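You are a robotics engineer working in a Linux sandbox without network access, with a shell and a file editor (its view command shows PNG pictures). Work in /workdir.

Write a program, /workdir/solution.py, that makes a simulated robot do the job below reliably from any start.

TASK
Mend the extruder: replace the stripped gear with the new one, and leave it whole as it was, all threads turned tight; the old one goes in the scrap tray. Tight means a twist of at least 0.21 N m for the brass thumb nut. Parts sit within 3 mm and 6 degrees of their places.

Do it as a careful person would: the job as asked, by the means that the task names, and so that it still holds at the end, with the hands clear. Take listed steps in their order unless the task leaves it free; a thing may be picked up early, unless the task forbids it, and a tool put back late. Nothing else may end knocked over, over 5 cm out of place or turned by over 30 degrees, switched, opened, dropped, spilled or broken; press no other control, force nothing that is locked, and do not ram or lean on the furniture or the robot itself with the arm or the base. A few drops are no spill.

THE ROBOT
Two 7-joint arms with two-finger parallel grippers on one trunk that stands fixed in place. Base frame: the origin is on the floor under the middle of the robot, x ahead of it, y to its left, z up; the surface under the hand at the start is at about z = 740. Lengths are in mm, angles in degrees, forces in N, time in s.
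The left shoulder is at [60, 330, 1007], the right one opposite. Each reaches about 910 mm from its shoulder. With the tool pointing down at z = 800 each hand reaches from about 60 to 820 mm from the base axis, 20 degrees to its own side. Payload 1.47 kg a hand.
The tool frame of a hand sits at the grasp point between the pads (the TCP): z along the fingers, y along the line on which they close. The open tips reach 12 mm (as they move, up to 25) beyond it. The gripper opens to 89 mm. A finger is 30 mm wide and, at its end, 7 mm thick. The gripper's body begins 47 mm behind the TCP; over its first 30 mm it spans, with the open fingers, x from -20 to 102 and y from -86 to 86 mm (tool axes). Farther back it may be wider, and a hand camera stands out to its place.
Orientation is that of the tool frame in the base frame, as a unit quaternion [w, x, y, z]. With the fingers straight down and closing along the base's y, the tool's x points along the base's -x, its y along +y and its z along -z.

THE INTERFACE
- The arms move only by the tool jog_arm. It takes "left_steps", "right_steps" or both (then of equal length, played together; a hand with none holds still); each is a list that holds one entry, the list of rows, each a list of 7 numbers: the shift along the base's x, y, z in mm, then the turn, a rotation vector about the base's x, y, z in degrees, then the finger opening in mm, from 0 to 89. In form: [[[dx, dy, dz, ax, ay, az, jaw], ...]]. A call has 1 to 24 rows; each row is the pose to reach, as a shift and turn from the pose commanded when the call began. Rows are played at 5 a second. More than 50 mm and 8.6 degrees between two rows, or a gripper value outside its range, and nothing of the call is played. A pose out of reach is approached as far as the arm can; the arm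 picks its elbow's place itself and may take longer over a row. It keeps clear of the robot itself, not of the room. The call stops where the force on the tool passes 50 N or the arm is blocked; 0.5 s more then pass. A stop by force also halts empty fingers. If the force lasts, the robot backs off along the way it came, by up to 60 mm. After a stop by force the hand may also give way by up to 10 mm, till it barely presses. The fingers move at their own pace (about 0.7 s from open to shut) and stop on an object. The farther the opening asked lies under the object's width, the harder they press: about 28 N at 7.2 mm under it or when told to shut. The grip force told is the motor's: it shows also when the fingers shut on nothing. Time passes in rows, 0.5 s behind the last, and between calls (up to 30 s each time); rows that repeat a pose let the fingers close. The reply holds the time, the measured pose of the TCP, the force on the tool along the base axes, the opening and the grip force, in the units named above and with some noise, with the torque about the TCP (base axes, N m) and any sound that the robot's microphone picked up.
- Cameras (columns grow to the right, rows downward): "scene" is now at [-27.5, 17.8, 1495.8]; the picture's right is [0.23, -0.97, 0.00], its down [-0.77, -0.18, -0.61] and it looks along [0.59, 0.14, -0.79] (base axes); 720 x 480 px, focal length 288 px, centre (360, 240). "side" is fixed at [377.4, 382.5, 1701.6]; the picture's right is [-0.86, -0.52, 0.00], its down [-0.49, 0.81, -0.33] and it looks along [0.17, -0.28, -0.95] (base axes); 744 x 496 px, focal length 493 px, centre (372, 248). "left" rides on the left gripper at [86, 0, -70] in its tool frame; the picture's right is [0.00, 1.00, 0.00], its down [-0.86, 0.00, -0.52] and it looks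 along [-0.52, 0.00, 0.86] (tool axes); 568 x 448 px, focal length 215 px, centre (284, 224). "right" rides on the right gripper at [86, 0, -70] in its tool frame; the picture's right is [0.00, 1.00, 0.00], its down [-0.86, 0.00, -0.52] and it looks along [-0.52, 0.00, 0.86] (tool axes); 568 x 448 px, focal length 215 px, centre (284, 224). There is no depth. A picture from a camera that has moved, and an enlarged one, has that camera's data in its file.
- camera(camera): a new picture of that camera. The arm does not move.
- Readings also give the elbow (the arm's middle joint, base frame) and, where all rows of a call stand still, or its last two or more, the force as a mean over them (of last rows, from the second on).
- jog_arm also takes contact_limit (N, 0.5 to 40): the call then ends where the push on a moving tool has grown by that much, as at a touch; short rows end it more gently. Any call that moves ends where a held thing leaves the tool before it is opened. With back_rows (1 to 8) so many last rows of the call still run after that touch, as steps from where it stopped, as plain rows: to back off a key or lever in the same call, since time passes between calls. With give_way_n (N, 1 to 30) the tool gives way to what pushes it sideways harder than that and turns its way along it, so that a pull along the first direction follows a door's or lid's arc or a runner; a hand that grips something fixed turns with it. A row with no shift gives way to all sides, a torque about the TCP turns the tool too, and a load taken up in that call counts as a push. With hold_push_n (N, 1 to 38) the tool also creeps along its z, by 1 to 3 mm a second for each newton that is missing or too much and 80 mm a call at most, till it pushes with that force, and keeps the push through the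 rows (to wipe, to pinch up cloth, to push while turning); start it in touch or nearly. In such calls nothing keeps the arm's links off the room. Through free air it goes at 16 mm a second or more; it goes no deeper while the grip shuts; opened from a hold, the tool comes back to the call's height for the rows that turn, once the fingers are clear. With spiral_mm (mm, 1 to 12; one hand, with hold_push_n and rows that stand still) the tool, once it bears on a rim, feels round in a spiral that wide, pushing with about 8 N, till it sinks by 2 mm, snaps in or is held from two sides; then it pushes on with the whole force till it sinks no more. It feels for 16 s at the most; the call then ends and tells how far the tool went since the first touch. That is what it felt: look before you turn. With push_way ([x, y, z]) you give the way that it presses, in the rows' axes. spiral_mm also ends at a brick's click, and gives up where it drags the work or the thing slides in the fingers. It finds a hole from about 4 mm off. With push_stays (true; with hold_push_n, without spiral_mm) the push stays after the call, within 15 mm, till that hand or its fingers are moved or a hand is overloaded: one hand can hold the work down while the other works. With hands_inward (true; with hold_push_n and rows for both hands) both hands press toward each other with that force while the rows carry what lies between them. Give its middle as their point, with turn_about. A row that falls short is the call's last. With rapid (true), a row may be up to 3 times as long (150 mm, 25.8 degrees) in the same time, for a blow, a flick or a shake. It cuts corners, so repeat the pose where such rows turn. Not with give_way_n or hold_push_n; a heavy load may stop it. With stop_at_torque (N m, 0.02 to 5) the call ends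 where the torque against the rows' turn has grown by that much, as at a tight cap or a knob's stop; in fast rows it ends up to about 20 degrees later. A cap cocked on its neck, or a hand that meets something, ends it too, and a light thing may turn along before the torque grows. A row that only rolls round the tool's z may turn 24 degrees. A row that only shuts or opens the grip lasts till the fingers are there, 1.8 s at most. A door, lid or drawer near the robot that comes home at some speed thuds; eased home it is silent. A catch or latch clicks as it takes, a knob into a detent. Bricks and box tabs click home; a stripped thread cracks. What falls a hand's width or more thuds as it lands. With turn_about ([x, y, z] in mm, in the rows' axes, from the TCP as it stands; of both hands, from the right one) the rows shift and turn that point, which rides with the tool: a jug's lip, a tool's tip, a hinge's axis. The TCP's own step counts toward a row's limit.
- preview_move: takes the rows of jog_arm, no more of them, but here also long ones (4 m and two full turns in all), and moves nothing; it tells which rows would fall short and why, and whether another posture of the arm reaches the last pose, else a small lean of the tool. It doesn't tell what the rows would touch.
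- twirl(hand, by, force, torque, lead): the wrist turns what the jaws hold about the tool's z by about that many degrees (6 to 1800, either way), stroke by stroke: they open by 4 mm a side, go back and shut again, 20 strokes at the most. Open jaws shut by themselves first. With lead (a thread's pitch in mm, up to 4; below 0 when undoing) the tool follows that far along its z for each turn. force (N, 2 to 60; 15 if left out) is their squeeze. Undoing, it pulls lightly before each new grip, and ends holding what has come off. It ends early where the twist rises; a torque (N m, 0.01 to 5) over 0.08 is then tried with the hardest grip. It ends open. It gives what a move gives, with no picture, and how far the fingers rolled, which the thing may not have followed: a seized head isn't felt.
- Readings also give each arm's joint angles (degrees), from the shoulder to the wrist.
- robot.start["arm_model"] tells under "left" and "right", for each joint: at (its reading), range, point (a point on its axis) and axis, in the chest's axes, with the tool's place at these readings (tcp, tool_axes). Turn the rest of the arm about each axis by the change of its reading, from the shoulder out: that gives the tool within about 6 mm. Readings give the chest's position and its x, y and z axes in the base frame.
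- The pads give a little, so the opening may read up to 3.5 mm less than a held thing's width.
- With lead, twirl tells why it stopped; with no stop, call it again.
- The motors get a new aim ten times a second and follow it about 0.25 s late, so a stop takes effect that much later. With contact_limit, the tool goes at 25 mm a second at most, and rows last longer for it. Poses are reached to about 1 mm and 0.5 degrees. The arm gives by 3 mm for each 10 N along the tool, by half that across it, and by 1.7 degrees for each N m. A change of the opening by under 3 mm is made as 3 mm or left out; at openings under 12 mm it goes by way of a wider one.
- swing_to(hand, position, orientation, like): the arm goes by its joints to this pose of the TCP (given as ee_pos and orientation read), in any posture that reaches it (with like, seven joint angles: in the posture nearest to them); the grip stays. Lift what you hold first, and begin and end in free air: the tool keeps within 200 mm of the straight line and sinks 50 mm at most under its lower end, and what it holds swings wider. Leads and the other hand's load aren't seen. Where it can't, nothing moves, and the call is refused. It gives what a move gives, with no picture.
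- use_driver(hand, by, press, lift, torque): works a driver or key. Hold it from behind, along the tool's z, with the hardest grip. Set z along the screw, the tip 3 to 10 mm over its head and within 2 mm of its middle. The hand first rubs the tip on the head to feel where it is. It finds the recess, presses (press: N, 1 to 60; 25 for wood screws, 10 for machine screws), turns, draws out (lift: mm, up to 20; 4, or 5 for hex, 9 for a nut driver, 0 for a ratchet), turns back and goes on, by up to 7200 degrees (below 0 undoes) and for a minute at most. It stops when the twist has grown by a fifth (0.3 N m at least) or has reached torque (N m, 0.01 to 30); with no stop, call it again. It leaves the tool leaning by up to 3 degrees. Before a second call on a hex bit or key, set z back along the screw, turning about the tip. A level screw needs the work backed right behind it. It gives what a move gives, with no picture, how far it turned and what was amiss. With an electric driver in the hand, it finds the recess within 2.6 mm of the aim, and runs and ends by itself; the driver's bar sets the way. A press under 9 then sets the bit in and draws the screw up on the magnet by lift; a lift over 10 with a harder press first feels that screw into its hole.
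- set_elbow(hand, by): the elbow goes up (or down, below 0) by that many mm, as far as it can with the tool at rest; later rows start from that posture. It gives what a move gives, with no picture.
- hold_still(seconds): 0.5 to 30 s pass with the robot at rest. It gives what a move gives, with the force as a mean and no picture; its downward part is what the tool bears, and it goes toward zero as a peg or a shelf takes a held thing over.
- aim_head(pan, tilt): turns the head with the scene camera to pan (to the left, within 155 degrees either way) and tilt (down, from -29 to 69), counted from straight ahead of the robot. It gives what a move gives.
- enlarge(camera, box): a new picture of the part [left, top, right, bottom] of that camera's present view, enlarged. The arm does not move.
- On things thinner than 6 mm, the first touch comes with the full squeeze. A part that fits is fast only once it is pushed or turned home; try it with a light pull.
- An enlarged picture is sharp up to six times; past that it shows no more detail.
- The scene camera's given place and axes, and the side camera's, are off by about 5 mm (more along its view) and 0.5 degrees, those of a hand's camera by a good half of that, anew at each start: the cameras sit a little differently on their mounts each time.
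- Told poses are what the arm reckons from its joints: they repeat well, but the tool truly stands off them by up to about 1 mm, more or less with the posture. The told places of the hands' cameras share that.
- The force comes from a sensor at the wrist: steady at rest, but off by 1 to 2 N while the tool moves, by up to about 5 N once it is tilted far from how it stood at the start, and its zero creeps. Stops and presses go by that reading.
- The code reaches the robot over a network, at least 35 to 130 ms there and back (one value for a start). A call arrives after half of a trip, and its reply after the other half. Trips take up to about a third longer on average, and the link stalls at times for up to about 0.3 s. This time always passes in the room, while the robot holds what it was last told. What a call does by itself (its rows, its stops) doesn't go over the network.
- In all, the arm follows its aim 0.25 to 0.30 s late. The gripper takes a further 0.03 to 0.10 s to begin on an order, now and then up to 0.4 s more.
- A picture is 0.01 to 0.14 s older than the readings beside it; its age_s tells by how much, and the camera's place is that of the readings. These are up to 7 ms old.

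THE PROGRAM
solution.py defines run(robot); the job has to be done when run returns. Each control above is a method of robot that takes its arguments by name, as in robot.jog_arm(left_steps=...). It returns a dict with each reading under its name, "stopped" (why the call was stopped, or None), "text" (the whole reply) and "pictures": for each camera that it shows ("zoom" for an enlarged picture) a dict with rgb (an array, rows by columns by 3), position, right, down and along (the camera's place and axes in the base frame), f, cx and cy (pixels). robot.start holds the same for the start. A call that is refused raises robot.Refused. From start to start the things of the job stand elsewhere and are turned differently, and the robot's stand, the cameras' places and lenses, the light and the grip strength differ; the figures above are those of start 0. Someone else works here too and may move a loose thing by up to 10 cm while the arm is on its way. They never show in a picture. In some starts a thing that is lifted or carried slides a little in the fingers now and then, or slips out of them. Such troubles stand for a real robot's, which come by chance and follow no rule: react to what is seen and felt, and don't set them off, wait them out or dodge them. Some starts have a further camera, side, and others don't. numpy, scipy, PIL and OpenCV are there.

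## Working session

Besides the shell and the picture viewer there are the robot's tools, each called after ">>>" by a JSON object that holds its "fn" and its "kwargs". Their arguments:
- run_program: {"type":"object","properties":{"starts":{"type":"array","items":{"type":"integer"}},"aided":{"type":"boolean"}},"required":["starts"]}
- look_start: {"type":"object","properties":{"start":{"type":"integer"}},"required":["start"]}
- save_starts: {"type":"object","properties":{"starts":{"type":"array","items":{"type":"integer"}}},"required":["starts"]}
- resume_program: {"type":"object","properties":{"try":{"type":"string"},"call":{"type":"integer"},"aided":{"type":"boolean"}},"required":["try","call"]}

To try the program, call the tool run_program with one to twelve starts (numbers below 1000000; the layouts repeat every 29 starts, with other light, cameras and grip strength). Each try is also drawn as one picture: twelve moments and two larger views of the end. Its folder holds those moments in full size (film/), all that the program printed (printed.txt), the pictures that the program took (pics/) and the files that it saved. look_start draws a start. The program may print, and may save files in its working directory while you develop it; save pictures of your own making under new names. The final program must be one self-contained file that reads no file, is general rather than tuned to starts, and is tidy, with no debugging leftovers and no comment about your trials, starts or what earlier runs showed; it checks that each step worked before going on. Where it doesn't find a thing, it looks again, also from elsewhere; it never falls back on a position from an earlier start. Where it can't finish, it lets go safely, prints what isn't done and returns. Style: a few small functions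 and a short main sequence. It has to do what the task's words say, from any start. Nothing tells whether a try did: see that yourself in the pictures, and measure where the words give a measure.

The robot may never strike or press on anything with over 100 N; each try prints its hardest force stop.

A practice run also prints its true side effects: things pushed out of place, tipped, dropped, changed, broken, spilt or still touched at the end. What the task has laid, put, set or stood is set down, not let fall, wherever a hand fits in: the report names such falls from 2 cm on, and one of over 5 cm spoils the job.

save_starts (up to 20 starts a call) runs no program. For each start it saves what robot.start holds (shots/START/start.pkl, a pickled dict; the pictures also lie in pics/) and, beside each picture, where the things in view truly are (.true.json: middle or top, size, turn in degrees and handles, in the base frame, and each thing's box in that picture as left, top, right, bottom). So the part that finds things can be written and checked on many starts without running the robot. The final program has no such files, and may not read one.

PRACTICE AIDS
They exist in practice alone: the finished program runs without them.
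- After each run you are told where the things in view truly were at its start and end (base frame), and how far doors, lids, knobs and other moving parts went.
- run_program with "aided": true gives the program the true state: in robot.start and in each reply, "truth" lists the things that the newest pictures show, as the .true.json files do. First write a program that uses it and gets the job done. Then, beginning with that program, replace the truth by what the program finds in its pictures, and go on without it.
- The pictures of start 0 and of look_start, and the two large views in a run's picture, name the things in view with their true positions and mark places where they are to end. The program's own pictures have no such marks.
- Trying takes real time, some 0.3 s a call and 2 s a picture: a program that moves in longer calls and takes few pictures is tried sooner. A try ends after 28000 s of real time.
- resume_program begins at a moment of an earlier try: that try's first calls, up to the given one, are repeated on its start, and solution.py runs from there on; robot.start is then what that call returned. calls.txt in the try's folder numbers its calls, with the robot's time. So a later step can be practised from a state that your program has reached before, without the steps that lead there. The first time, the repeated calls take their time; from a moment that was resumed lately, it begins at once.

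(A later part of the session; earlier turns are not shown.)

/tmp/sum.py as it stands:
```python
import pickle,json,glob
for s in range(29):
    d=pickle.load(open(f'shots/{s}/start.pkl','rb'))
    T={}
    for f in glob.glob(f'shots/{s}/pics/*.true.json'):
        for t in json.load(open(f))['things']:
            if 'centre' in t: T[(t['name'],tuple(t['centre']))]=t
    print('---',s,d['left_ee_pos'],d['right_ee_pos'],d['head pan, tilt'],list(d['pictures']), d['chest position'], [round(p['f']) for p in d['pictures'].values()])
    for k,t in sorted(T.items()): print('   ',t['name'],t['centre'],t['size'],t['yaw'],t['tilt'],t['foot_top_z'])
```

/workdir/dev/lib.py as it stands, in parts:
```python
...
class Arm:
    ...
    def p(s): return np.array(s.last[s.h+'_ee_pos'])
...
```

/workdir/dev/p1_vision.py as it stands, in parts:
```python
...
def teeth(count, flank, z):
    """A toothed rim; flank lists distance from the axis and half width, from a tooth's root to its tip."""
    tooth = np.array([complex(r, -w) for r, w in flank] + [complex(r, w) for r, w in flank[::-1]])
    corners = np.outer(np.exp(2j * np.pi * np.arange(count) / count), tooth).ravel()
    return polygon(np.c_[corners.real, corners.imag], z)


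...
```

```bash
cd /workdir && sed -i 's/return polygon(np.c_\[corners.real, corners.imag\], z)/return polygon(np.c_[corners.real, corners.imag], z, 100.0)/' dev/p1_vision.py && python /tmp/t4.py; python /tmp/sum.py | head -80
```

```text
nut 012_start0/pics/249 0.91 0.91 [420.62  40.19 740.  ] -0.0 [13.15  1.2  14.18  0.63  3.3 ] 0.01 0.01
nut 009_start0/pics/057 0.88 0.91 [419.64 -19.52 740.  ] 1.1 [13.07  1.17 14.09  0.63  3.3 ] 0.012 0.01
nut 006_start0/pics/030 0.89 0.88 [532.92  16.59 848.  ] 1.2 [13.04  1.16 14.04  0.62  3.31] 0.012 0.02
nut 006_start0/pics/033 0.84 0.85 [532.51  16.44 848.  ] 1.1 [13.06  1.15 14.05  0.61  3.3 ] 0.014 0.01
g12 011_start0/pics/157 0.89 0.89 [527.17 336.14 740.  ] 20.4 [ 9.58  1.38  1.58  1.21 14.02  0.5   4.33] 0.013 0.01
g12 009_start0/pics/148 0.85 0.84 [ 588.96 -134.66  744.  ] -0.7 [ 9.51  1.32  1.55  1.16 13.9   0.45  4.33] 0.017 0.01
g12 009_start0/pics/135 0.67 0.67 [533.02  95.78 805.  ] -0.7 [ 9.52  1.34  1.53  1.17 13.88  0.47  4.39] 0.014 0.03
g12 011_start0/pics/182 0.72 0.73 [533.36  95.71 805.  ] 0.5 [ 9.56  1.32  1.58  1.19 13.98  0.43  4.41] 0.017 0.01
g24 011_start0/pics/157 0.76 0.83 [527.12 336.12 740.  ] 12.9 [21.66  1.38  1.58  1.3  26.12  0.47] 0.021 0.02
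g24 011_start0/pics/182 0.83 0.86 [533.35  95.7  805.  ] 8.1 [21.61  1.37  1.58  1.29 26.06  0.46] 0.015 0.02
drive 011_start0/pics/185 0.95 0.95 [418.97 169.85 740.  ] 7.7 [21.33  1.41  1.51  1.14 25.71  0.46 11.23  3.92 12.  ] 0.02 0.02
drive 009_start0/pics/132 0.86 0.93 [418.72 169.83 740.  ] 6.7 [21.22  1.42  1.45  1.05 25.58  0.45 10.92  3.62 12.01] 0.024 0.02
drive 009_start0/pics/118 0.85 0.89 [532.33  58.97 817.  ] 6.7 [21.26  1.41  1.46  1.08 25.64  0.44 11.01  4.26 11.97] 0.019 0.02
drive 011_start0/pics/206 0.84 0.84 [532.02  60.09 817.  ] 7.6 [21.34  1.4   1.51  1.14 25.73  0.45 11.23  4.11 11.97] 0.012 0.02
bush 012_start0/pics/209 0.96 0.89 [420.71 101.01 740.  ] 0.7 [7.65 4.97] 0.024 0.01
bush 009_start0/pics/115 0.95 0.89 [420.37 100.85 740.  ] 2.2 [7.58 4.95] 0.013 0.01
bush 012_start0/pics/225 0.72 0.72 [533.29  95.26 831.  ] 0.9 [7.58 4.99] 0.025 0.01
--- 0 [320.7, 224.2, 1148.6] [459.4, -58.5, 1041.9] [13.4, 52.6] ['scene', 'right', 'left', 'side'] [0.2, 0.0, 1006.8] [288, 215, 215, 493]
    brass thumb nut [533.0, 17.0, 855.0] [28.0, 28.0, 15.0] -90.0 0 [848.0, 863.0]
    brass thumb nut [533.0, 163.0, 855.0] [28.0, 28.0, 15.0] -90.0 0 [848.0, 863.0]
    gear bridge [533.0, 90.0, 844.0] [172.0, 30.0, 8.0] -90.0 0 [840.0, 848.0]
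    large drive gear [533.0, 60.0, 828.0] [51.0, 51.0, 22.0] -90.0 0 [817.0, 839.0]
    new gear [526.0, 336.0, 753.0] [51.0, 51.0, 26.0] -160.0 0 [740.0, 766.0]
    scrap tray [588.0, -135.0, 751.0] [110.0, 90.0, 22.0] -90.0 0 [740.0, 762.0]
    stripped gear [533.0, 96.0, 818.0] [51.0, 51.0, 26.0] -90.0 0 [805.0, 831.0]
--- 1 [407.6, 218.2, 1038.5] [383.9, -76.7, 1126.5] [-4.7, 54.3] ['scene', 'right', 'left', 'side'] [-0.2, 0.1, 1007.1] [312, 215, 215, 681]
    brass thumb nut [583.0, 17.0, 855.0] [28.0, 28.0, 15.0] -90.0 0 [848.0, 863.0]
    brass thumb nut [583.0, 163.0, 855.0] [28.0, 28.0, 15.0] -90.0 0 [848.0, 863.0]
    gear bridge [583.0, 90.0, 844.0] [172.0, 30.0, 8.0] -90.0 0 [840.0, 848.0]
    large drive gear [583.0, 59.0, 828.0] [51.0, 51.0, 22.0] -90.0 0 [817.0, 839.0]
    new gear [443.0, 126.0, 753.0] [51.0, 51.0, 26.0] 79.0 0 [740.0, 766.0]
    stripped gear [583.0, 96.0, 818.0] [51.0, 51.0, 26.0] -90.0 0 [805.0, 831.0]
--- 2 [355.2, 163.5, 1098.3] [371.1, -127.5, 1071.5] [-4.4, 51.8] ['scene', 'right', 'left', 'side'] [-0.1, -0.1, 1007.0] [339, 215, 215, 580]
    brass thumb nut [533.0, -133.0, 855.0] [28.0, 28.0, 15.0] -90.0 0 [848.0, 863.0]
    brass thumb nut [533.0, 13.0, 855.0] [28.0, 28.0, 15.0] -90.0 0 [848.0, 863.0]
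    gear bridge [533.0, -60.0, 844.0] [172.0, 30.0, 8.0] -90.0 0 [840.0, 848.0]
    large drive gear [533.0, -91.0, 828.0] [51.0, 51.0, 22.0] -90.0 0 [817.0, 839.0]
    new gear [574.0, 180.0, 753.0] [51.0, 51.0, 26.0] 58.0 0 [740.0, 766.0]
    scrap tray [653.0, -20.0, 751.0] [110.0, 90.0, 22.0] 54.0 0 [740.0, 762.0]
    stripped gear [533.0, -54.0, 818.0] [51.0, 51.0, 26.0] -90.0 0 [805.0, 831.0]
--- 3 [358.6, 158.1, 1133.0] [367.5, -134.1, 1078.4] [3.4, 51.4] ['scene', 'right', 'left', 'side'] [-0.0, -0.1, 1007.1] [307, 215, 215, 574]
    brass thumb nut [583.0, -33.0, 855.0] [28.0, 28.0, 15.0] -90.0 0 [848.0, 863.0]
    brass thumb nut [583.0, 113.0, 855.0] [28.0, 28.0, 15.0] -90.0 0 [848.0, 863.0]
    gear bridge [583.0, 40.0, 844.0] [172.0, 30.0, 8.0] -90.0 0 [840.0, 848.0]
    large drive gear [583.0, 9.0, 828.0] [51.0, 51.0, 22.0] -90.0 0 [817.0, 839.0]
    new gear [469.0, 119.0, 753.0] [51.0, 51.0, 26.0] -159.0 0 [740.0, 766.0]
    scrap tray [638.0, -185.0, 751.0] [110.0, 90.0, 22.0] -90.0 0 [740.0, 762.0]
    stripped gear [583.0, 46.0, 818.0] [51.0, 51.0, 26.0] -90.0 0 [805.0, 831.0]
--- 4 [391.8, 245.8, 1089.6] [372.6, -119.3, 1115.7] [13.4, 36.7] ['scene', 'right', 'left', 'side'] [-0.1, 0.0, 1007.1] [316, 215, 215, 575]
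    brass thumb nut [583.0, 17.0, 855.0] [28.0, 28.0, 15.0] -90.0 0 [848.0, 863.0]
    brass thumb nut [583.0, 163.0, 855.0] [28.0, 28.0, 15.0] -90.0 0 [848.0, 863.0]
    gear bridge [583.0, 90.0, 844.0] [172.0, 30.0, 8.0] -90.0 0 [840.0, 848.0]
    large drive gear [583.0, 59.0, 828.0] [51.0, 51.0, 22.0] -90.0 0 [817.0, 839.0]
    new gear [704.0, 195.0, 753.0] [51.0, 51.0, 26.0] -117.0 0 [740.0, 766.0]
    stripped gear [583.0, 96.0, 818.0] [51.0, 51.0, 26.0] -90.0 0 [805.0, 831.0]
--- 5 [375.7, 110.5, 1143.5] [402.3, -229.0, 1062.7] [-0.4, 46.2] ['scene', 'right', 'left', 'side'] [-0.1, 0.1, 1007.2] [280, 215, 215, 667]
    brass thumb nut [683.0, -133.0, 855.0] [28.0, 28.0, 15.0] -90.0 0 [848.0, 863.0]
    brass thumb nut [683.0, 13.0, 855.0] [28.0, 28.0, 15.0] -90.0 0 [848.0, 863.0]
    gear bridge [683.0, -60.0, 844.0] [172.0, 30.0, 8.0] -90.0 0 [840.0, 848.0]
    large drive gear [683.0, -91.0, 828.0] [51.0, 51.0, 22.0] -90.0 0 [817.0, 839.0]
    new gear [633.0, 104.0, 753.0] [51.0, 51.0, 26.0] -78.0 0 [740.0, 766.0]
    stripped gear [683.0, -54.0, 818.0] [51.0, 51.0, 26.0] -90.0 0 [805.0, 831.0]
--- 6 [382.6, 82.3, 1091.8] [337.6, -199.2, 1122.5] [-11.5, 55.7] ['scene', 'right', 'left', 'side'] [-0.1, 0.1, 1006.9] [326, 215, 215, 580]
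    brass thumb nut [483.0, -133.0, 855.0] [28.0, 28.0, 15.0] -90.0 0 [848.0, 863.0]
    brass thumb nut [483.0, 13.0, 855.0] [28.0, 28.0, 15.0] -90.0 0 [848.0, 863.0]
    gear bridge [483.0, -60.0, 844.0] [172.0, 30.0, 8.0] -90.0 0 [840.0, 848.0]
    large drive gear [483.0, -90.0, 828.0] [51.0, 51.0, 22.0] -90.0 0 [817.0, 839.0]
    new gear [415.0, 90.0, 753.0] [51.0, 51.0, 26.0] -86.0 0 [740.0, 766.0]
    scrap tray [454.0, -227.0, 751.0] [110.0, 90.0, 22.0] -32.0 0 [740.0, 762.0]
    stripped gear [483.0, -54.0, 818.0] [51.0, 51.0, 26.0] -90.0 0 [805.0, 831.0]
--- 7 [359.6, 155.3, 1130.1] [354.5, -165.8, 1116.8] [-4.3, 53.1] ['scene', 'right', 'left', 'side'] [0.1, -0.0, 1007.3] [290, 215, 215, 681]
    brass thumb nut [533.0, -33.0, 855.0] [28.0, 28.0, 15.0] -90.0 0 [848.0, 863.0]
    brass thumb nut [533.0, 113.0, 855.0] [28.0, 28.0, 15.0] -90.0 0 [848.0, 863.0]
    gear bridge [533.0, 40.0, 844.0] [172.0, 30.0, 8.0] -90.0 0 [840.0, 848.0]
    large drive gear [533.0, 10.0, 828.0] [51.0, 51.0, 22.0] -90.0 0 [817.0, 839.0]
    new gear [450.0, -96.0, 753.0] [51.0, 51.0, 26.0] -89.0 0 [740.0, 766.0]
    scrap tray [588.0, -185.0, 751.0] [110.0, 90.0, 22.0] -90.0 0 [740.0, 762.0]
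    stripped gear [533.0, 46.0, 818.0] [51.0, 51.0, 26.0] -90.0 0 [805.0, 831.0]
--- 8 [366.1, 137.5, 1123.0] [443.4, -221.5, 1080.8] [-13.5, 48.9] ['scene', 'right', 'left', 'side'] [-0.1, 0.1, 1007.3] [287, 215, 215, 625]
    brass thumb nut [583.0, -83.0, 855.0] [28.0, 28.0, 15.0] -90.0 0 [848.0, 863.0]
    brass thumb nut [583.0, 63.0, 855.0] [28.0, 28.0, 15.0] -90.0 0 [848.0, 863.0]
    gear bridge [583.0, -10.0, 844.0] [172.0, 30.0, 8.0] -90.0 0 [840.0, 848.0]
    large drive gear [583.0, -41.0, 828.0] [51.0, 51.0, 22.0] -90.0 0 [817.0, 839.0]
    new gear [715.0, 63.0, 753.0] [51.0, 51.0, 26.0] 59.0 0 [740.0, 766.0]
    scrap tray [638.0, -235.0, 751.0] [110.0, 90.0, 22.0] -90.0 0 [740.0, 762.0]
    stripped gear [583.0, -4.0, 818.0] [51.0, 51.0, 26.0] -90.0 0 [805.0, 831.0]
--- 9 [343.8, 187.4, 1113.0] [472.5, -134.8, 1055.9] [-0.6, 49.8] ['scene', 'right', 'left', 'side'] [-0.1, 0.0, 1007.0] [362, 215, 215, 595]
    brass thumb nut [633.0, 17.0, 855.0] [28.0, 28.0, 15.0] -90.0 0 [848.0, 863.0]
    brass thumb nut [633.0, 163.0, 855.0] [28.0, 28.0, 15.0] -90.0 0 [848.0, 863.0]
    gear bridge [633.0, 90.0, 844.0] [172.0, 30.0, 8.0] -90.0 0 [840.0, 848.0]
    large drive gear [633.0, 59.0, 828.0] [51.0, 51.0, 22.0] -90.0 0 [817.0, 839.0]
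    new gear [524.0, 117.0, 753.0] [51.0, 51.0, 26.0] -92.0 0 [740.0, 766.0]
    scrap tray [688.0, -135.0, 751.0] [110.0, 90.0, 22.0] -90.0 0 [740.0, 762.0]
    stripped gear [633.0, 96.0, 818.0] [51.0, 51.0, 26.0] -90.0 0 [805.0, 831.0]
--- 10 [390.5, 247.7, 1109.9] [372.7, -119.8, 1139.4] [-0.6, 50.5] ['scene', 'right', 'left', 'side'] [-0.0, -0.1, 1006.8] [355, 215, 215, 681]
    brass thumb nut [633.0, -33.0, 855.0] [28.0, 28.0, 15.0] -90.0 0 [848.0, 863.0]
    brass thumb nut [633.0, 113.0, 855.0] [28.0, 28.0, 15.0] -90.0 0 [848.0, 863.0]Traceback (most recent call last):
  File "/tmp/sum.py", line 8, in <module>
    print('---',s,d['left_ee_pos'],d['right_ee_pos'],d['head pan, tilt'],list(d['pictures']), d['chest position'], [round(p['f']) for p in d['pictures'].values()])
    ~~~~~^^^^^^^^^^^^^^^^^^^^^^^^^^^^^^^^^^^^^^^^^^^^^^^^^^^^^^^^^^^^^^^^^^^^^^^^^^^^^^^^^^^^^^^^^^^^^^^^^^^^^^^^^^^^^^^^^^^^^^^^^^^^^^^^^^^^^^^^^^^^^^^^^^^^^^^^^^
BrokenPipeError: [Errno 32] Broken pipe
```

View /workdir/start0/pics/000_scene.png

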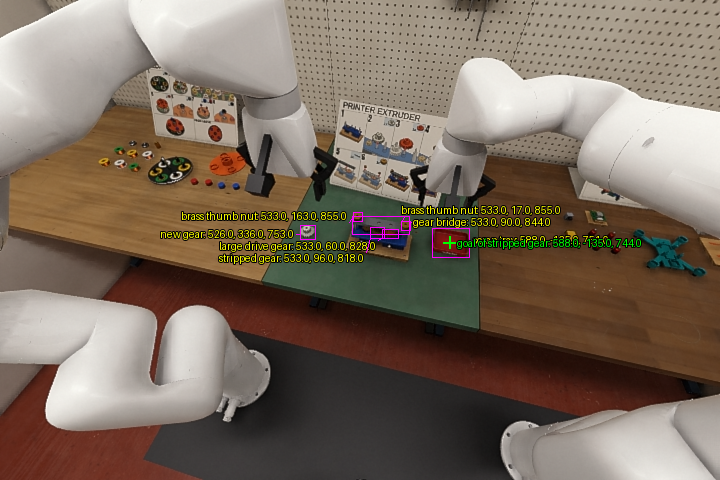

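```bash
cd /workdir && cat dev/e6.py dev/e7.py; cut -c1-260 runs/011_start0/printed.txt | tail -40; cut -c1-330 runs/012_start0/printed.txt | tail -50
```

```text
def run(robot):
    r=Arm(robot,'right')
    r.go([400,-300,1000],ori(0))
    a=Arm(robot,'left'); a.last=r.last; a.sync()
    pick(a,[526,336],778,40,15,yaw=5); tr(a,'new')
    a.go([533,96,905],ori(15+7.5)); a.zoom([533,96,860],40); tr(a,'new')
    fine(a,[533,96,888]); a.show('hover')
    a.rel([0,0,-48],n=24,contact_limit=4); a.show('insert'); a.zoom([533,110,820],40); tr(a,'new')
    a.rel([0,0,0],[0,0,-15],n=10,hold_push_n=4); a.show('turn'); a.zoom([533,110,820],40); tr(a,'new')
    a.rel([0,0,-15],n=15,contact_limit=4); a.show('insert'); a.zoom([533,110,820],40); tr(a,'new')
    a.rel([0,0,0],[0,0,7.5],n=5); a.show('turn'); a.zoom([533,110,820],40); tr(a,'new')
    a.grip(38); a.go([533,96,905],ori(0)); a.zoom([533,110,820],40); tr(a,'new')
    pick(a,[420,170],778.5,34,10); tr(a,'drive')
    a.go([533,59.5,905],ori(7.5)); fine(a,[533,59.5,888]); a.show('hover')
    a.rel([0,0,-36],n=24,contact_limit=4); a.show('insert'); a.zoom([533,75,830],40); tr(a,'drive','new')
    a.rel([0,0,0],[0,0,-7.5],n=10,hold_push_n=4); a.show('turn'); a.zoom([533,75,830],40); tr(a,'drive','new')
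    a.rel([0,0,-15],n=15,contact_limit=4); a.show('insert'); a.zoom([533,75,830],40); tr(a,'drive','new')
    a.grip(33); a.go([533,59.5,905],ori(0)); a.zoom([533,75,830],40); tr(a,'drive','new')
def run(robot):
    a=Arm(robot,'left')
    pick(a,[420,100.5],766.5,26,5); tr(a,'bush')
    a.go([533,96,905],ori(0)); fine(a,[532.7,95.5,876],ori(0)); a.show('hover'); a.zoom([533,96,845],25)
    a.rel([0,0,-22],n=22,contact_limit=5); a.show('insert'); a.zoom([533,96,835],25); tr(a,'bush')
    a.grip(26); a.go([533,96,905],ori(0)); a.zoom([533,96,835],25); tr(a,'bush')
    pick(a,[349,90],766,50,20,yaw=89); tr(a,'bridge'); a.cam()
    a.go([533,90,905],ori(90)); fine(a,[532.7,89.5,885],ori(90)); a.show('hover'); a.cam(); a.zoom([533,17,860],25); tr(a,'bridge')
    a.rel([0,0,-24],n=24,contact_limit=6); a.show('insert'); a.cam(); tr(a,'bridge')
    a.grip(50); a.go([533,90,905]); a.cam(); tr(a,'bridge')
    pick(a,[420.5,40],767,42,20,yaw=0); tr(a,'nut')
    a.go([533,163,905],ori(0)); fine(a,[532.7,162.5,890],ori(0)); a.show('hover'); a.zoom([533,163,865],25); tr(a,'nut')
    a.rel([0,0,-16],n=16,contact_limit=4); a.show('touch'); a.zoom([533,163,865],25); tr(a,'nut')
    a.rel([0,0,0],[0,0,0],n=3,hold_push_n=5); a.show('push')
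    a.call('twirl',by=360,force=20,lead=1.0,torque=0.3); a.show('twirl'); a.zoom([533,163,865],25); tr(a,'nut')
    for k in range(5):
        a.call('twirl',by=1800,force=20,lead=1.0,torque=0.3); a.show('twirl'); a.zoom([533,163,865],25); tr(a,'nut')
        if a.last['stopped']: print(a.last['stopped']); break
grip           t=609.4 p=[525.7 336.7 778.5] e=[ 4.93 -0.1   0.23] F=[ 0.2 -0.3  0. ] T=[0.06 0.05 0.01] gap=26.7 gf=28.2 q7=-139.8 stop= []
     T new gear [527.0, 337.0, 880.0] [51.0, 51.0, 26.0] -160.0 0 [867.0, 893.0]
     T new gear [534.0, 99.0, 880.0] [51.0, 51.0, 26.0] -142.0 0 [867.0, 893.0]
hover          t=620.8 p=[532.4  96.8 888.4] e=[22.26  0.   -0.  ] F=[ 0.4 -0.3 -0.5] T=[0.06 0.07 0.01] gap=26.7 gf=27.6 q7=-107.1 stop= []
insert         t=624.7 p=[532.   95.6 858.7] e=[22.26  0.09 -0.13] F=[ 0.6 -3.3 -1.2] T=[0.   0.04 0.  ] gap=26.7 gf=27.8 q7=-105.7 stop=stopped in row 17 (lef []
     T new gear [533.0, 96.0, 833.0] [51.0, 51.0, 26.0] -142.0 0 [820.0, 847.0]
turn           t=627.3 p=[532.7  95.7 848.6] e=[ 8.26  0.08 -0.47] F=[-1.3 -3.4  1.2] T=[0.02 0.08 0.35] gap=27.3 gf=27.5 q7=-117.6 stop= []
     T new gear [533.0, 96.0, 823.0] [51.0, 51.0, 26.0] -153.0 0 [810.0, 836.0]
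insert         t=628.6 p=[532.5  95.8 848.5] e=[ 8.26 -0.03 -0.46] F=[ 0.6 -3.4 -0.5] T=[-0.05  0.02  0.28] gap=27.3 gf=28.2 q7=-117.5 stop=stopped in row 3 (left []
     T new gear [533.0, 96.0, 823.0] [51.0, 51.0, 26.0] -153.0 0 [810.0, 836.0]
turn           t=630.2 p=[533.1  95.9 848. ] e=[14.36 -0.06 -0.45] F=[ 1.5 -3.8 -0.3] T=[-0.05 -0.01 -0.18] gap=27.3 gf=27.9 q7=-111.7 stop= []
     T new gear [533.0, 96.0, 823.0] [51.0, 51.0, 26.0] -147.0 0 [810.0, 836.0]
     T new gear [533.0, 96.0, 818.0] [51.0, 51.0, 26.0] -150.0 0 [805.0, 831.0]
grip           t=637.4 p=[419.4 171.4 777.6] e=[-0.92 -0.    0.46] F=[ 0.1 -0.3  0. ] T=[0.05 0.03 0.01] gap=21.9 gf=27.8 q7=-122.8 stop= []
     T large drive gear [420.0, 172.0, 877.0] [51.0, 51.0, 22.0] -90.0 0 [866.0, 888.0]
hover          t=649.5 p=[532.7  61.1 887.9] e=[ 6.65 -0.08  0.58] F=[ 0.7 -0.5 -0.5] T=[0.09 0.09 0.01] gap=21.9 gf=28.0 q7=-119.5 stop= []
insert         t=651.4 p=[532.4  59.6 882.1] e=[ 6.42 -0.1   0.24] F=[ 0.5 -2.8 -0.7] T=[-0.03  0.1   0.  ] gap=21.9 gf=27.9 q7=-119.2 stop=stopped in row 7 (left []
     T new gear [533.0, 96.0, 818.0] [51.0, 51.0, 26.0] -150.0 0 [805.0, 831.0]
     T large drive gear [533.0, 60.0, 856.0] [51.0, 51.0, 22.0] -82.0 0 [844.0, 867.0]
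turn           t=654.0 p=[532.9  59.5 869. ] e=[-0.69  0.23  0.35] F=[-1.  -3.1  0.4] T=[-0.03  0.06  0.  ] gap=21.9 gf=27.7 q7=-124.8 stop= []
     T new gear [533.0, 96.0, 818.0] [51.0, 51.0, 26.0] -150.0 0 [805.0, 831.0]
     T large drive gear [533.0, 60.0, 843.0] [51.0, 51.0, 22.0] -90.0 0 [831.0, 854.0]
insert         t=655.7 p=[532.6  59.8 864.7] e=[-0.69 -0.    0.11] F=[ 2.  -4.  -1.6] T=[-0.04  0.03  0.01] gap=21.9 gf=28.1 q7=-124.6 stop=stopped in row 5 (left []
     T new gear [533.0, 96.0, 818.0] [51.0, 51.0, 26.0] -150.0 0 [805.0, 831.0]
     T large drive gear [533.0, 60.0, 838.0] [51.0, 51.0, 22.0] -90.0 0 [827.0, 850.0]
     T new gear [533.0, 96.0, 818.0] [51.0, 51.0, 26.0] -150.0 0 [805.0, 831.0]
     T large drive gear [533.0, 60.0, 828.0] [51.0, 51.0, 22.0] -90.0 0 [817.0, 839.0]
grip           t=663.1 p=[420.3 100.9 766.5] e=[-0.11 -0.    0.23] F=[ 0.4 -0.2  0. ] T=[0.02 0.07 0.01] gap=14.9 gf=27.6 q7=-114.9 stop= []
     T idler bushing [421.0, 100.0, 882.0] [15.0, 15.0, 8.0] -90.0 0 [878.0, 886.0]
hover          t=670.6 p=[532.6  95.6 875.7] e=[-0.11 -0.11 -0.34] F=[ 0.3 -0.2  0. ] T=[0.03 0.05 0.  ] gap=14.9 gf=28.1 q7=-129.6 stop= []
insert         t=675.5 p=[533.1  95.6 857.7] e=[-0.11 -0.11 -0.34] F=[ 0.2 -0.4  0.2] T=[0.1  0.05 0.01] gap=14.9 gf=28.0 q7=-128.3 stop=stopped in row 22 (lef []
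     T idler bushing [533.0, 96.0, 835.0] [15.0, 15.0, 8.0] -89.0 0 [831.0, 839.0]
     T idler bushing [533.0, 96.0, 835.0] [15.0, 15.0, 8.0] -89.0 0 [831.0, 839.0]
grip           t=684.4 p=[348.6  90.3 765.5] e=[89.11  0.08  0.08] F=[ 0.2 -0.3  0.5] T=[0.05 0.06 0.  ] gap=30.0 gf=27.2 q7=-67.8 stop= []
     T gear bridge [349.0, 89.0, 883.0] [172.0, 30.0, 8.0] -91.0 0 [879.0, 887.0]
hover          t=691.4 p=[532.3  89.3 885.1] e=[90.   -0.16 -0.  ] F=[ 0.4 -0.5 -0.7] T=[0.08 0.06 0.01] gap=30.0 gf=26.8 q7=-82.6 stop= []
     T gear bridge [533.0, 89.0, 864.0] [172.0, 30.0, 8.0] -90.0 0 [859.0, 868.0]
insert         t=696.9 p=[533.   89.7 865.6] e=[90.   -0.16 -0.  ] F=[0.4 0.4 0.4] T=[0.   0.1  0.01] gap=30.0 gf=26.3 q7=-83.6 stop=stopped in row 24 (lef []
     T gear bridge [533.0, 89.0, 844.0] [172.0, 30.0, 8.0] -90.0 0 [840.0, 848.0]
     T gear bridge [533.0, 89.0, 844.0] [172.0, 30.0, 8.0] -90.0 0 [840.0, 848.0]
grip           t=705.7 p=[420.2  40.  766.7] e=[0.34 0.11 0.11] F=[ 0.5 -0.4 -0.2] T=[ 0.07  0.08 -0.01] gap=28.1 gf=27.2 q7=-160.5 stop= []
     T brass thumb nut [421.0, 40.0, 886.0] [28.0, 28.0, 15.0] 148.0 0 [878.0, 894.0]
     T brass thumb nut [420.0, -19.0, 747.0] [28.0, 28.0, 15.0] -90.0 0 [740.0, 755.0]
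hover          t=712.1 p=[533.  162.3 890.2] e=[-0.23 -0.    0.11] F=[ 0.7 -0.4 -0.5] T=[0.07 0.1  0.01] gap=28.1 gf=27.5 q7=-173.0 stop= []
     T brass thumb nut [533.0, 163.0, 871.0] [28.0, 28.0, 15.0] 147.0 0 [863.0, 879.0]
     T brass thumb nut [420.0, -19.0, 747.0] [28.0, 28.0, 15.0] -90.0 0 [740.0, 755.0]
touch          t=714.9 p=[532.7 162.6 880.4] e=[-0.23  0.11  0.11] F=[-0.1 -0.2  0. ] T=[0.06 0.12 0.  ] gap=28.1 gf=27.3 q7=-173.6 stop=stopped in row 11 (lef []
     T brass thumb nut [533.0, 163.0, 861.0] [28.0, 28.0, 15.0] 147.0 0 [854.0, 869.0]
     T brass thumb nut [420.0, -19.0, 747.0] [28.0, 28.0, 15.0] -90.0 0 [740.0, 755.0]
push           t=716.1 p=[532.7 162.6 880.4] e=[-0.23  0.11  0.11] F=[-2.8  0.5  6.3] T=[0.09 0.2  0.  ] gap=28.1 gf=27.7 q7=-173.7 stop= []
twirl          t=751.8 p=[533.5 162.7 878.3] e=[179.42  -0.68  -0.58] F=[ 0.2 -0.2 -0.3] T=[0.03 0.03 0.01] gap=41.6 gf=0.0 q7=10.0 stop= ['fingers rolled: 360.0', 'strokes: 4']
     T brass thumb nut [533.0, 163.0, 861.0] [28.0, 28.0, 15.0] 147.0 0 [853.0, 868.0]
     T brass thumb nut [420.0, -19.0, 747.0] [28.0, 28.0, 15.0] -90.0 0 [740.0, 755.0]
twirl          t=814.2 p=[533.2 162.7 875.8] e=[ 9.4  -0.25 -0.21] F=[ 0.4 -0.4 -0.2] T=[0.07 0.06 0.01] gap=41.6 gf=0.1 q7=-148.5 stop= ['fingers rolled: 1070.0', 'strokes: 7']
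     T brass thumb nut [533.0, 163.0, 858.0] [28.0, 28.0, 15.0] 156.0 0 [850.0, 865.0]
     T brass thumb nut [420.0, -19.0, 747.0] [28.0, 28.0, 15.0] -90.0 0 [740.0, 755.0]
twirl          t=880.6 p=[533.  162.7 873.8] e=[139.03  -0.67  -0.5 ] F=[ 0.3 -0.5 -0.3] T=[0.08 0.05 0.  ] gap=42.1 gf=0.0 q7=-20.1 stop=the twist at the wrist ['fingers rolled: 808.0', 'strokes: 7', 'stopped: the twist at the wrist rose to the torque asked for']
     T brass thumb nut [533.0, 163.0, 855.0] [28.0, 28.0, 15.0] 65.0 0 [848.0, 863.0]
     T brass thumb nut [420.0, -19.0, 747.0] [28.0, 28.0, 15.0] -90.0 0 [740.0, 755.0]
the twist at the wrist rose to the torque asked for
```

```bash
cd /workdir && cat > /tmp/reach.py <<'E'
import json,glob,numpy as np
for s in range(29):
    T={}
    for f in glob.glob(f'shots/{s}/pics/*.true.json'):
        d=json.load(open(f)); d=d['things'] if isinstance(d,dict) and 'things' in d else d
        for t in d:
            if isinstance(t,dict) and 'centre' in t: T[t['name']]=t
    E=np.array(T['gear bridge']['centre'][:2])
    D=lambda p:'%3d/%3d'%(np.hypot(p[0]-60,p[1]-330),np.hypot(p[0]-60,p[1]+330))
    g=T.get('new gear'); t=T.get('scrap tray')
    print(s,E,'nut+',D(E+[0,73]),'idl',D(E+[0,6]),'drv',D(E+[0,-30]),'nut-',D(E+[0,-73]),'| gear',g and (np.array(g['centre'][:2])-E),g and D(g['centre']),'| tray',t and (np.array(t['centre'][:2])-E),t and D(t['centre']), [k for k in T if k not in('gear bridge','new gear','scrap tray','brass thumb nut','large drive gear','stripped gear')])
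E
python /tmp/reach.py
```

```text
0 [533.  90.] nut+ 501/683 idl 527/636 drv 544/613 nut- 567/586 | gear [ -7. 246.] 466/812 | tray [  55. -225.] 703/562 []
1 [583.  90.] nut+ 549/718 idl 572/674 drv 588/652 nut- 609/627 | gear [-140.   36.] 433/595 | tray None None []
2 [533. -60.] nut+ 569/584 idl 609/547 drv 632/530 nut- 661/512 | gear [ 41. 240.] 535/724 | tray [120.  40.] 688/669 []
3 [583.  40.] nut+ 566/685 idl 595/644 drv 613/623 nut- 636/601 | gear [-114.   79.] 460/607 | tray [  55. -225.] 774/595 []
4 [583.  90.] nut+ 549/718 idl 572/674 drv 588/652 nut- 609/627 | gear [121. 105.] 657/830 | tray None None []
5 [683. -60.] nut+ 699/711 idl 731/681 drv 751/667 nut- 776/653 | gear [-50. 164.] 615/718 | tray None None []
6 [483. -60.] nut+ 528/544 idl 571/505 drv 596/486 nut- 627/466 | gear [-68. 150.] 428/549 | tray [ -29. -167.] 682/407 []
7 [533.  40.] nut+ 520/648 idl 551/604 drv 571/582 nut- 596/558 | gear [ -83. -136.] 577/454 | tray [  55. -225.] 737/547 []
8 [583. -10.] nut+ 587/654 idl 620/616 drv 640/598 nut- 666/578 | gear [132.  73.] 707/763 | tray [  55. -225.] 808/585 []
9 [633.  90.] nut+ 596/755 idl 618/714 drv 633/693 nut- 652/669 | gear [-109.   27.] 510/644 | tray [  55. -225.] 781/657 []
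10 [633.  40.] nut+ 612/724 idl 639/685 drv 656/666 nut- 678/645 | gear [-95. 219.] 483/758 | tray None None []
11 [683.  90.] nut+ 644/794 idl 665/754 drv 678/735 nut- 697/713 | gear [123. -93.] 816/814 | tray None None []
12 [533.  90.] nut+ 501/683 idl 527/636 drv 544/613 nut- 567/586 | gear [-155.  165.] 326/665 | tray [  -3. -172.] 625/531 []
13 [533. -10.] nut+ 543/614 idl 579/574 drv 600/554 nut- 627/533 | gear [ -3. 181.] 496/686 | tray [ -46. -157.] 655/457 []
14 [633.  40.] nut+ 612/724 idl 639/685 drv 656/666 nut- 678/645 | gear [-40. 201.] 540/781 | tray [ -28. -173.] 715/579 []
15 [533. -10.] nut+ 543/614 idl 579/574 drv 600/554 nut- 627/533 | gear [  18. -127.] 677/527 | tray None None []
16 [533.  90.] nut+ 501/683 idl 527/636 drv 544/613 nut- 567/586 | gear [125.  84.] 618/782 | tray [  55. -225.] 703/562 []
17 [633. -10.] nut+ 632/694 idl 663/659 drv 682/642 nut- 706/623 | gear [135. 108.] 745/827 | tray None None []
18 [583. -60.] nut+ 611/625 idl 648/591 drv 670/575 nut- 698/558 | gear [117.  91.] 706/734 | tray None None []
19 [583.  40.] nut+ 566/685 idl 595/644 drv 613/623 nut- 636/601 | gear [-90.  39.] 500/595 | tray [  55. -225.] 774/595 []
20 [483.  40.] nut+ 475/612 idl 509/565 drv 530/542 nut- 557/516 | gear [-82. 215.] 349/677 | tray [  55. -225.] 702/499 []
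21 [533.  40.] nut+ 520/648 idl 551/604 drv 571/582 nut- 596/558 | gear [-113.   21.] 449/531 | tray None None []
22 [633.  90.] nut+ 596/755 idl 618/714 drv 633/693 nut- 652/669 | gear [-126.  -10.] 512/606 | tray [  55. -225.] 781/657 []
23 [583. -10.] nut+ 587/654 idl 620/616 drv 640/598 nut- 666/578 | gear [ 63. 229.] 596/802 | tray None None []
24 [583.  90.] nut+ 549/718 idl 572/674 drv 588/652 nut- 609/627 | gear [-68. 236.] 455/798 | tray [  15. -162.] 671/596 []
25 [633. -10.] nut+ 632/694 idl 663/659 drv 682/642 nut- 706/623 | gear [120. -68.] 804/737 | tray [  55. -225.] 844/635 []
26 [533. -10.] nut+ 543/614 idl 579/574 drv 600/554 nut- 627/533 | gear [-107.   20.] 486/499 | tray [  55. -225.] 773/536 []
27 [633. -10.] nut+ 632/694 idl 663/659 drv 682/642 nut- 706/623 | gear [ -6. 229.] 577/789 | tray None None []
28 [583.  40.] nut+ 566/685 idl 595/644 drv 613/623 nut- 636/601 | gear [  2. 169.] 538/752 | tray None None []
```

```bash
cd /workdir && python - <<'E'
import pickle,cv2,numpy as np
d=pickle.load(open('shots/0/start.pkl','rb'))
print([ (j['range']) for j in d['arm_model']['left']['joints']] if 'joints' in d['arm_model']['left'] else d['arm_model']['left'])
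print({k:v for k,v in d['pictures']['left'].items() if k!='rgb'}); print(list(d))
ims=[]
for s in (0,11):
    E,out=pickle.load(open(f'runs/013_start{s}/calib.pkl','rb'))
    for t,p,_,_ in out:
        if t in('scene','left high','left yaw180'): ims.append(cv2.resize(p['rgb'],(660,480)))
cv2.imwrite('mine/z1.png',np.vstack([np.hstack(ims[:3]),np.hstack(ims[3:])])[:,:,::-1])
E
```

```text
{'at': [62.29, -40.25, -23.18, 117.5, -15.0, 99.96, -138.54], 'range': [[-175.0, 175.0], [-116.0, 118.0], [-175.0, 175.0], [-3.0, 181.0], [-175.0, 175.0], [-95.0, 178.0], [-175.0, 175.0]], 'point': [[60.0, 330.0, 0.0], [60.0, 330.0, 0.0], [-28.0, 497.6, 223.6], [7.4, 474.6, 254.8], [263.4, 274.7, 388.3], [263.4, 274.7, 388.3], [320.5, 224.3, 291.4]], 'axis': [[0.0, 0.0, -1.0], [0.8853, 0.465, 0.0], [0.3004, -0.5721, -0.7632], [0.6741, 0.6934, -0.2544], [-0.7372, 0.6527, -0.1745], [0.6628, 0.7488, 0.0005], [-0.0015, 0.0007, 1.0]], 'slides': [False, False, False, False, False, False, False], 'tcp': [320.7, 224.2, 141.6], 'tool_axes': [[-1.0, 0.0009, -0.0015], [0.0009, 1.0, -0.0007], [0.0015, -0.0007, -1.0]]}
{'position': array([ 234.2,  224.4, 1219.4]), 'right': array([-1.1e-03,  1.0e+00,  5.0e-04]), 'down': array([8.549e-01, 7.000e-04, 5.188e-01]), 'along': array([ 0.5188,  0.0011, -0.8549]), 'f': 214.9, 'cx': 284.0, 'cy': 224.0, 'age_s': 0.041}
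['stopped', 'text', 'clock', 'left_ee_pos', 'left_orientation', 'left_ft_force', 'left_torque', 'left_finger_gap', 'left_finger_force', 'left_joint angles', 'left_elbow', 'right_ee_pos', 'right_orientation', 'right_ft_force', 'right_torque', 'right_finger_gap', 'right_finger_force', 'right_joint angles', 'right_elbow', 'chest position', 'chest axes', 'head pan, tilt', 'pictures', 'arm_model']
```

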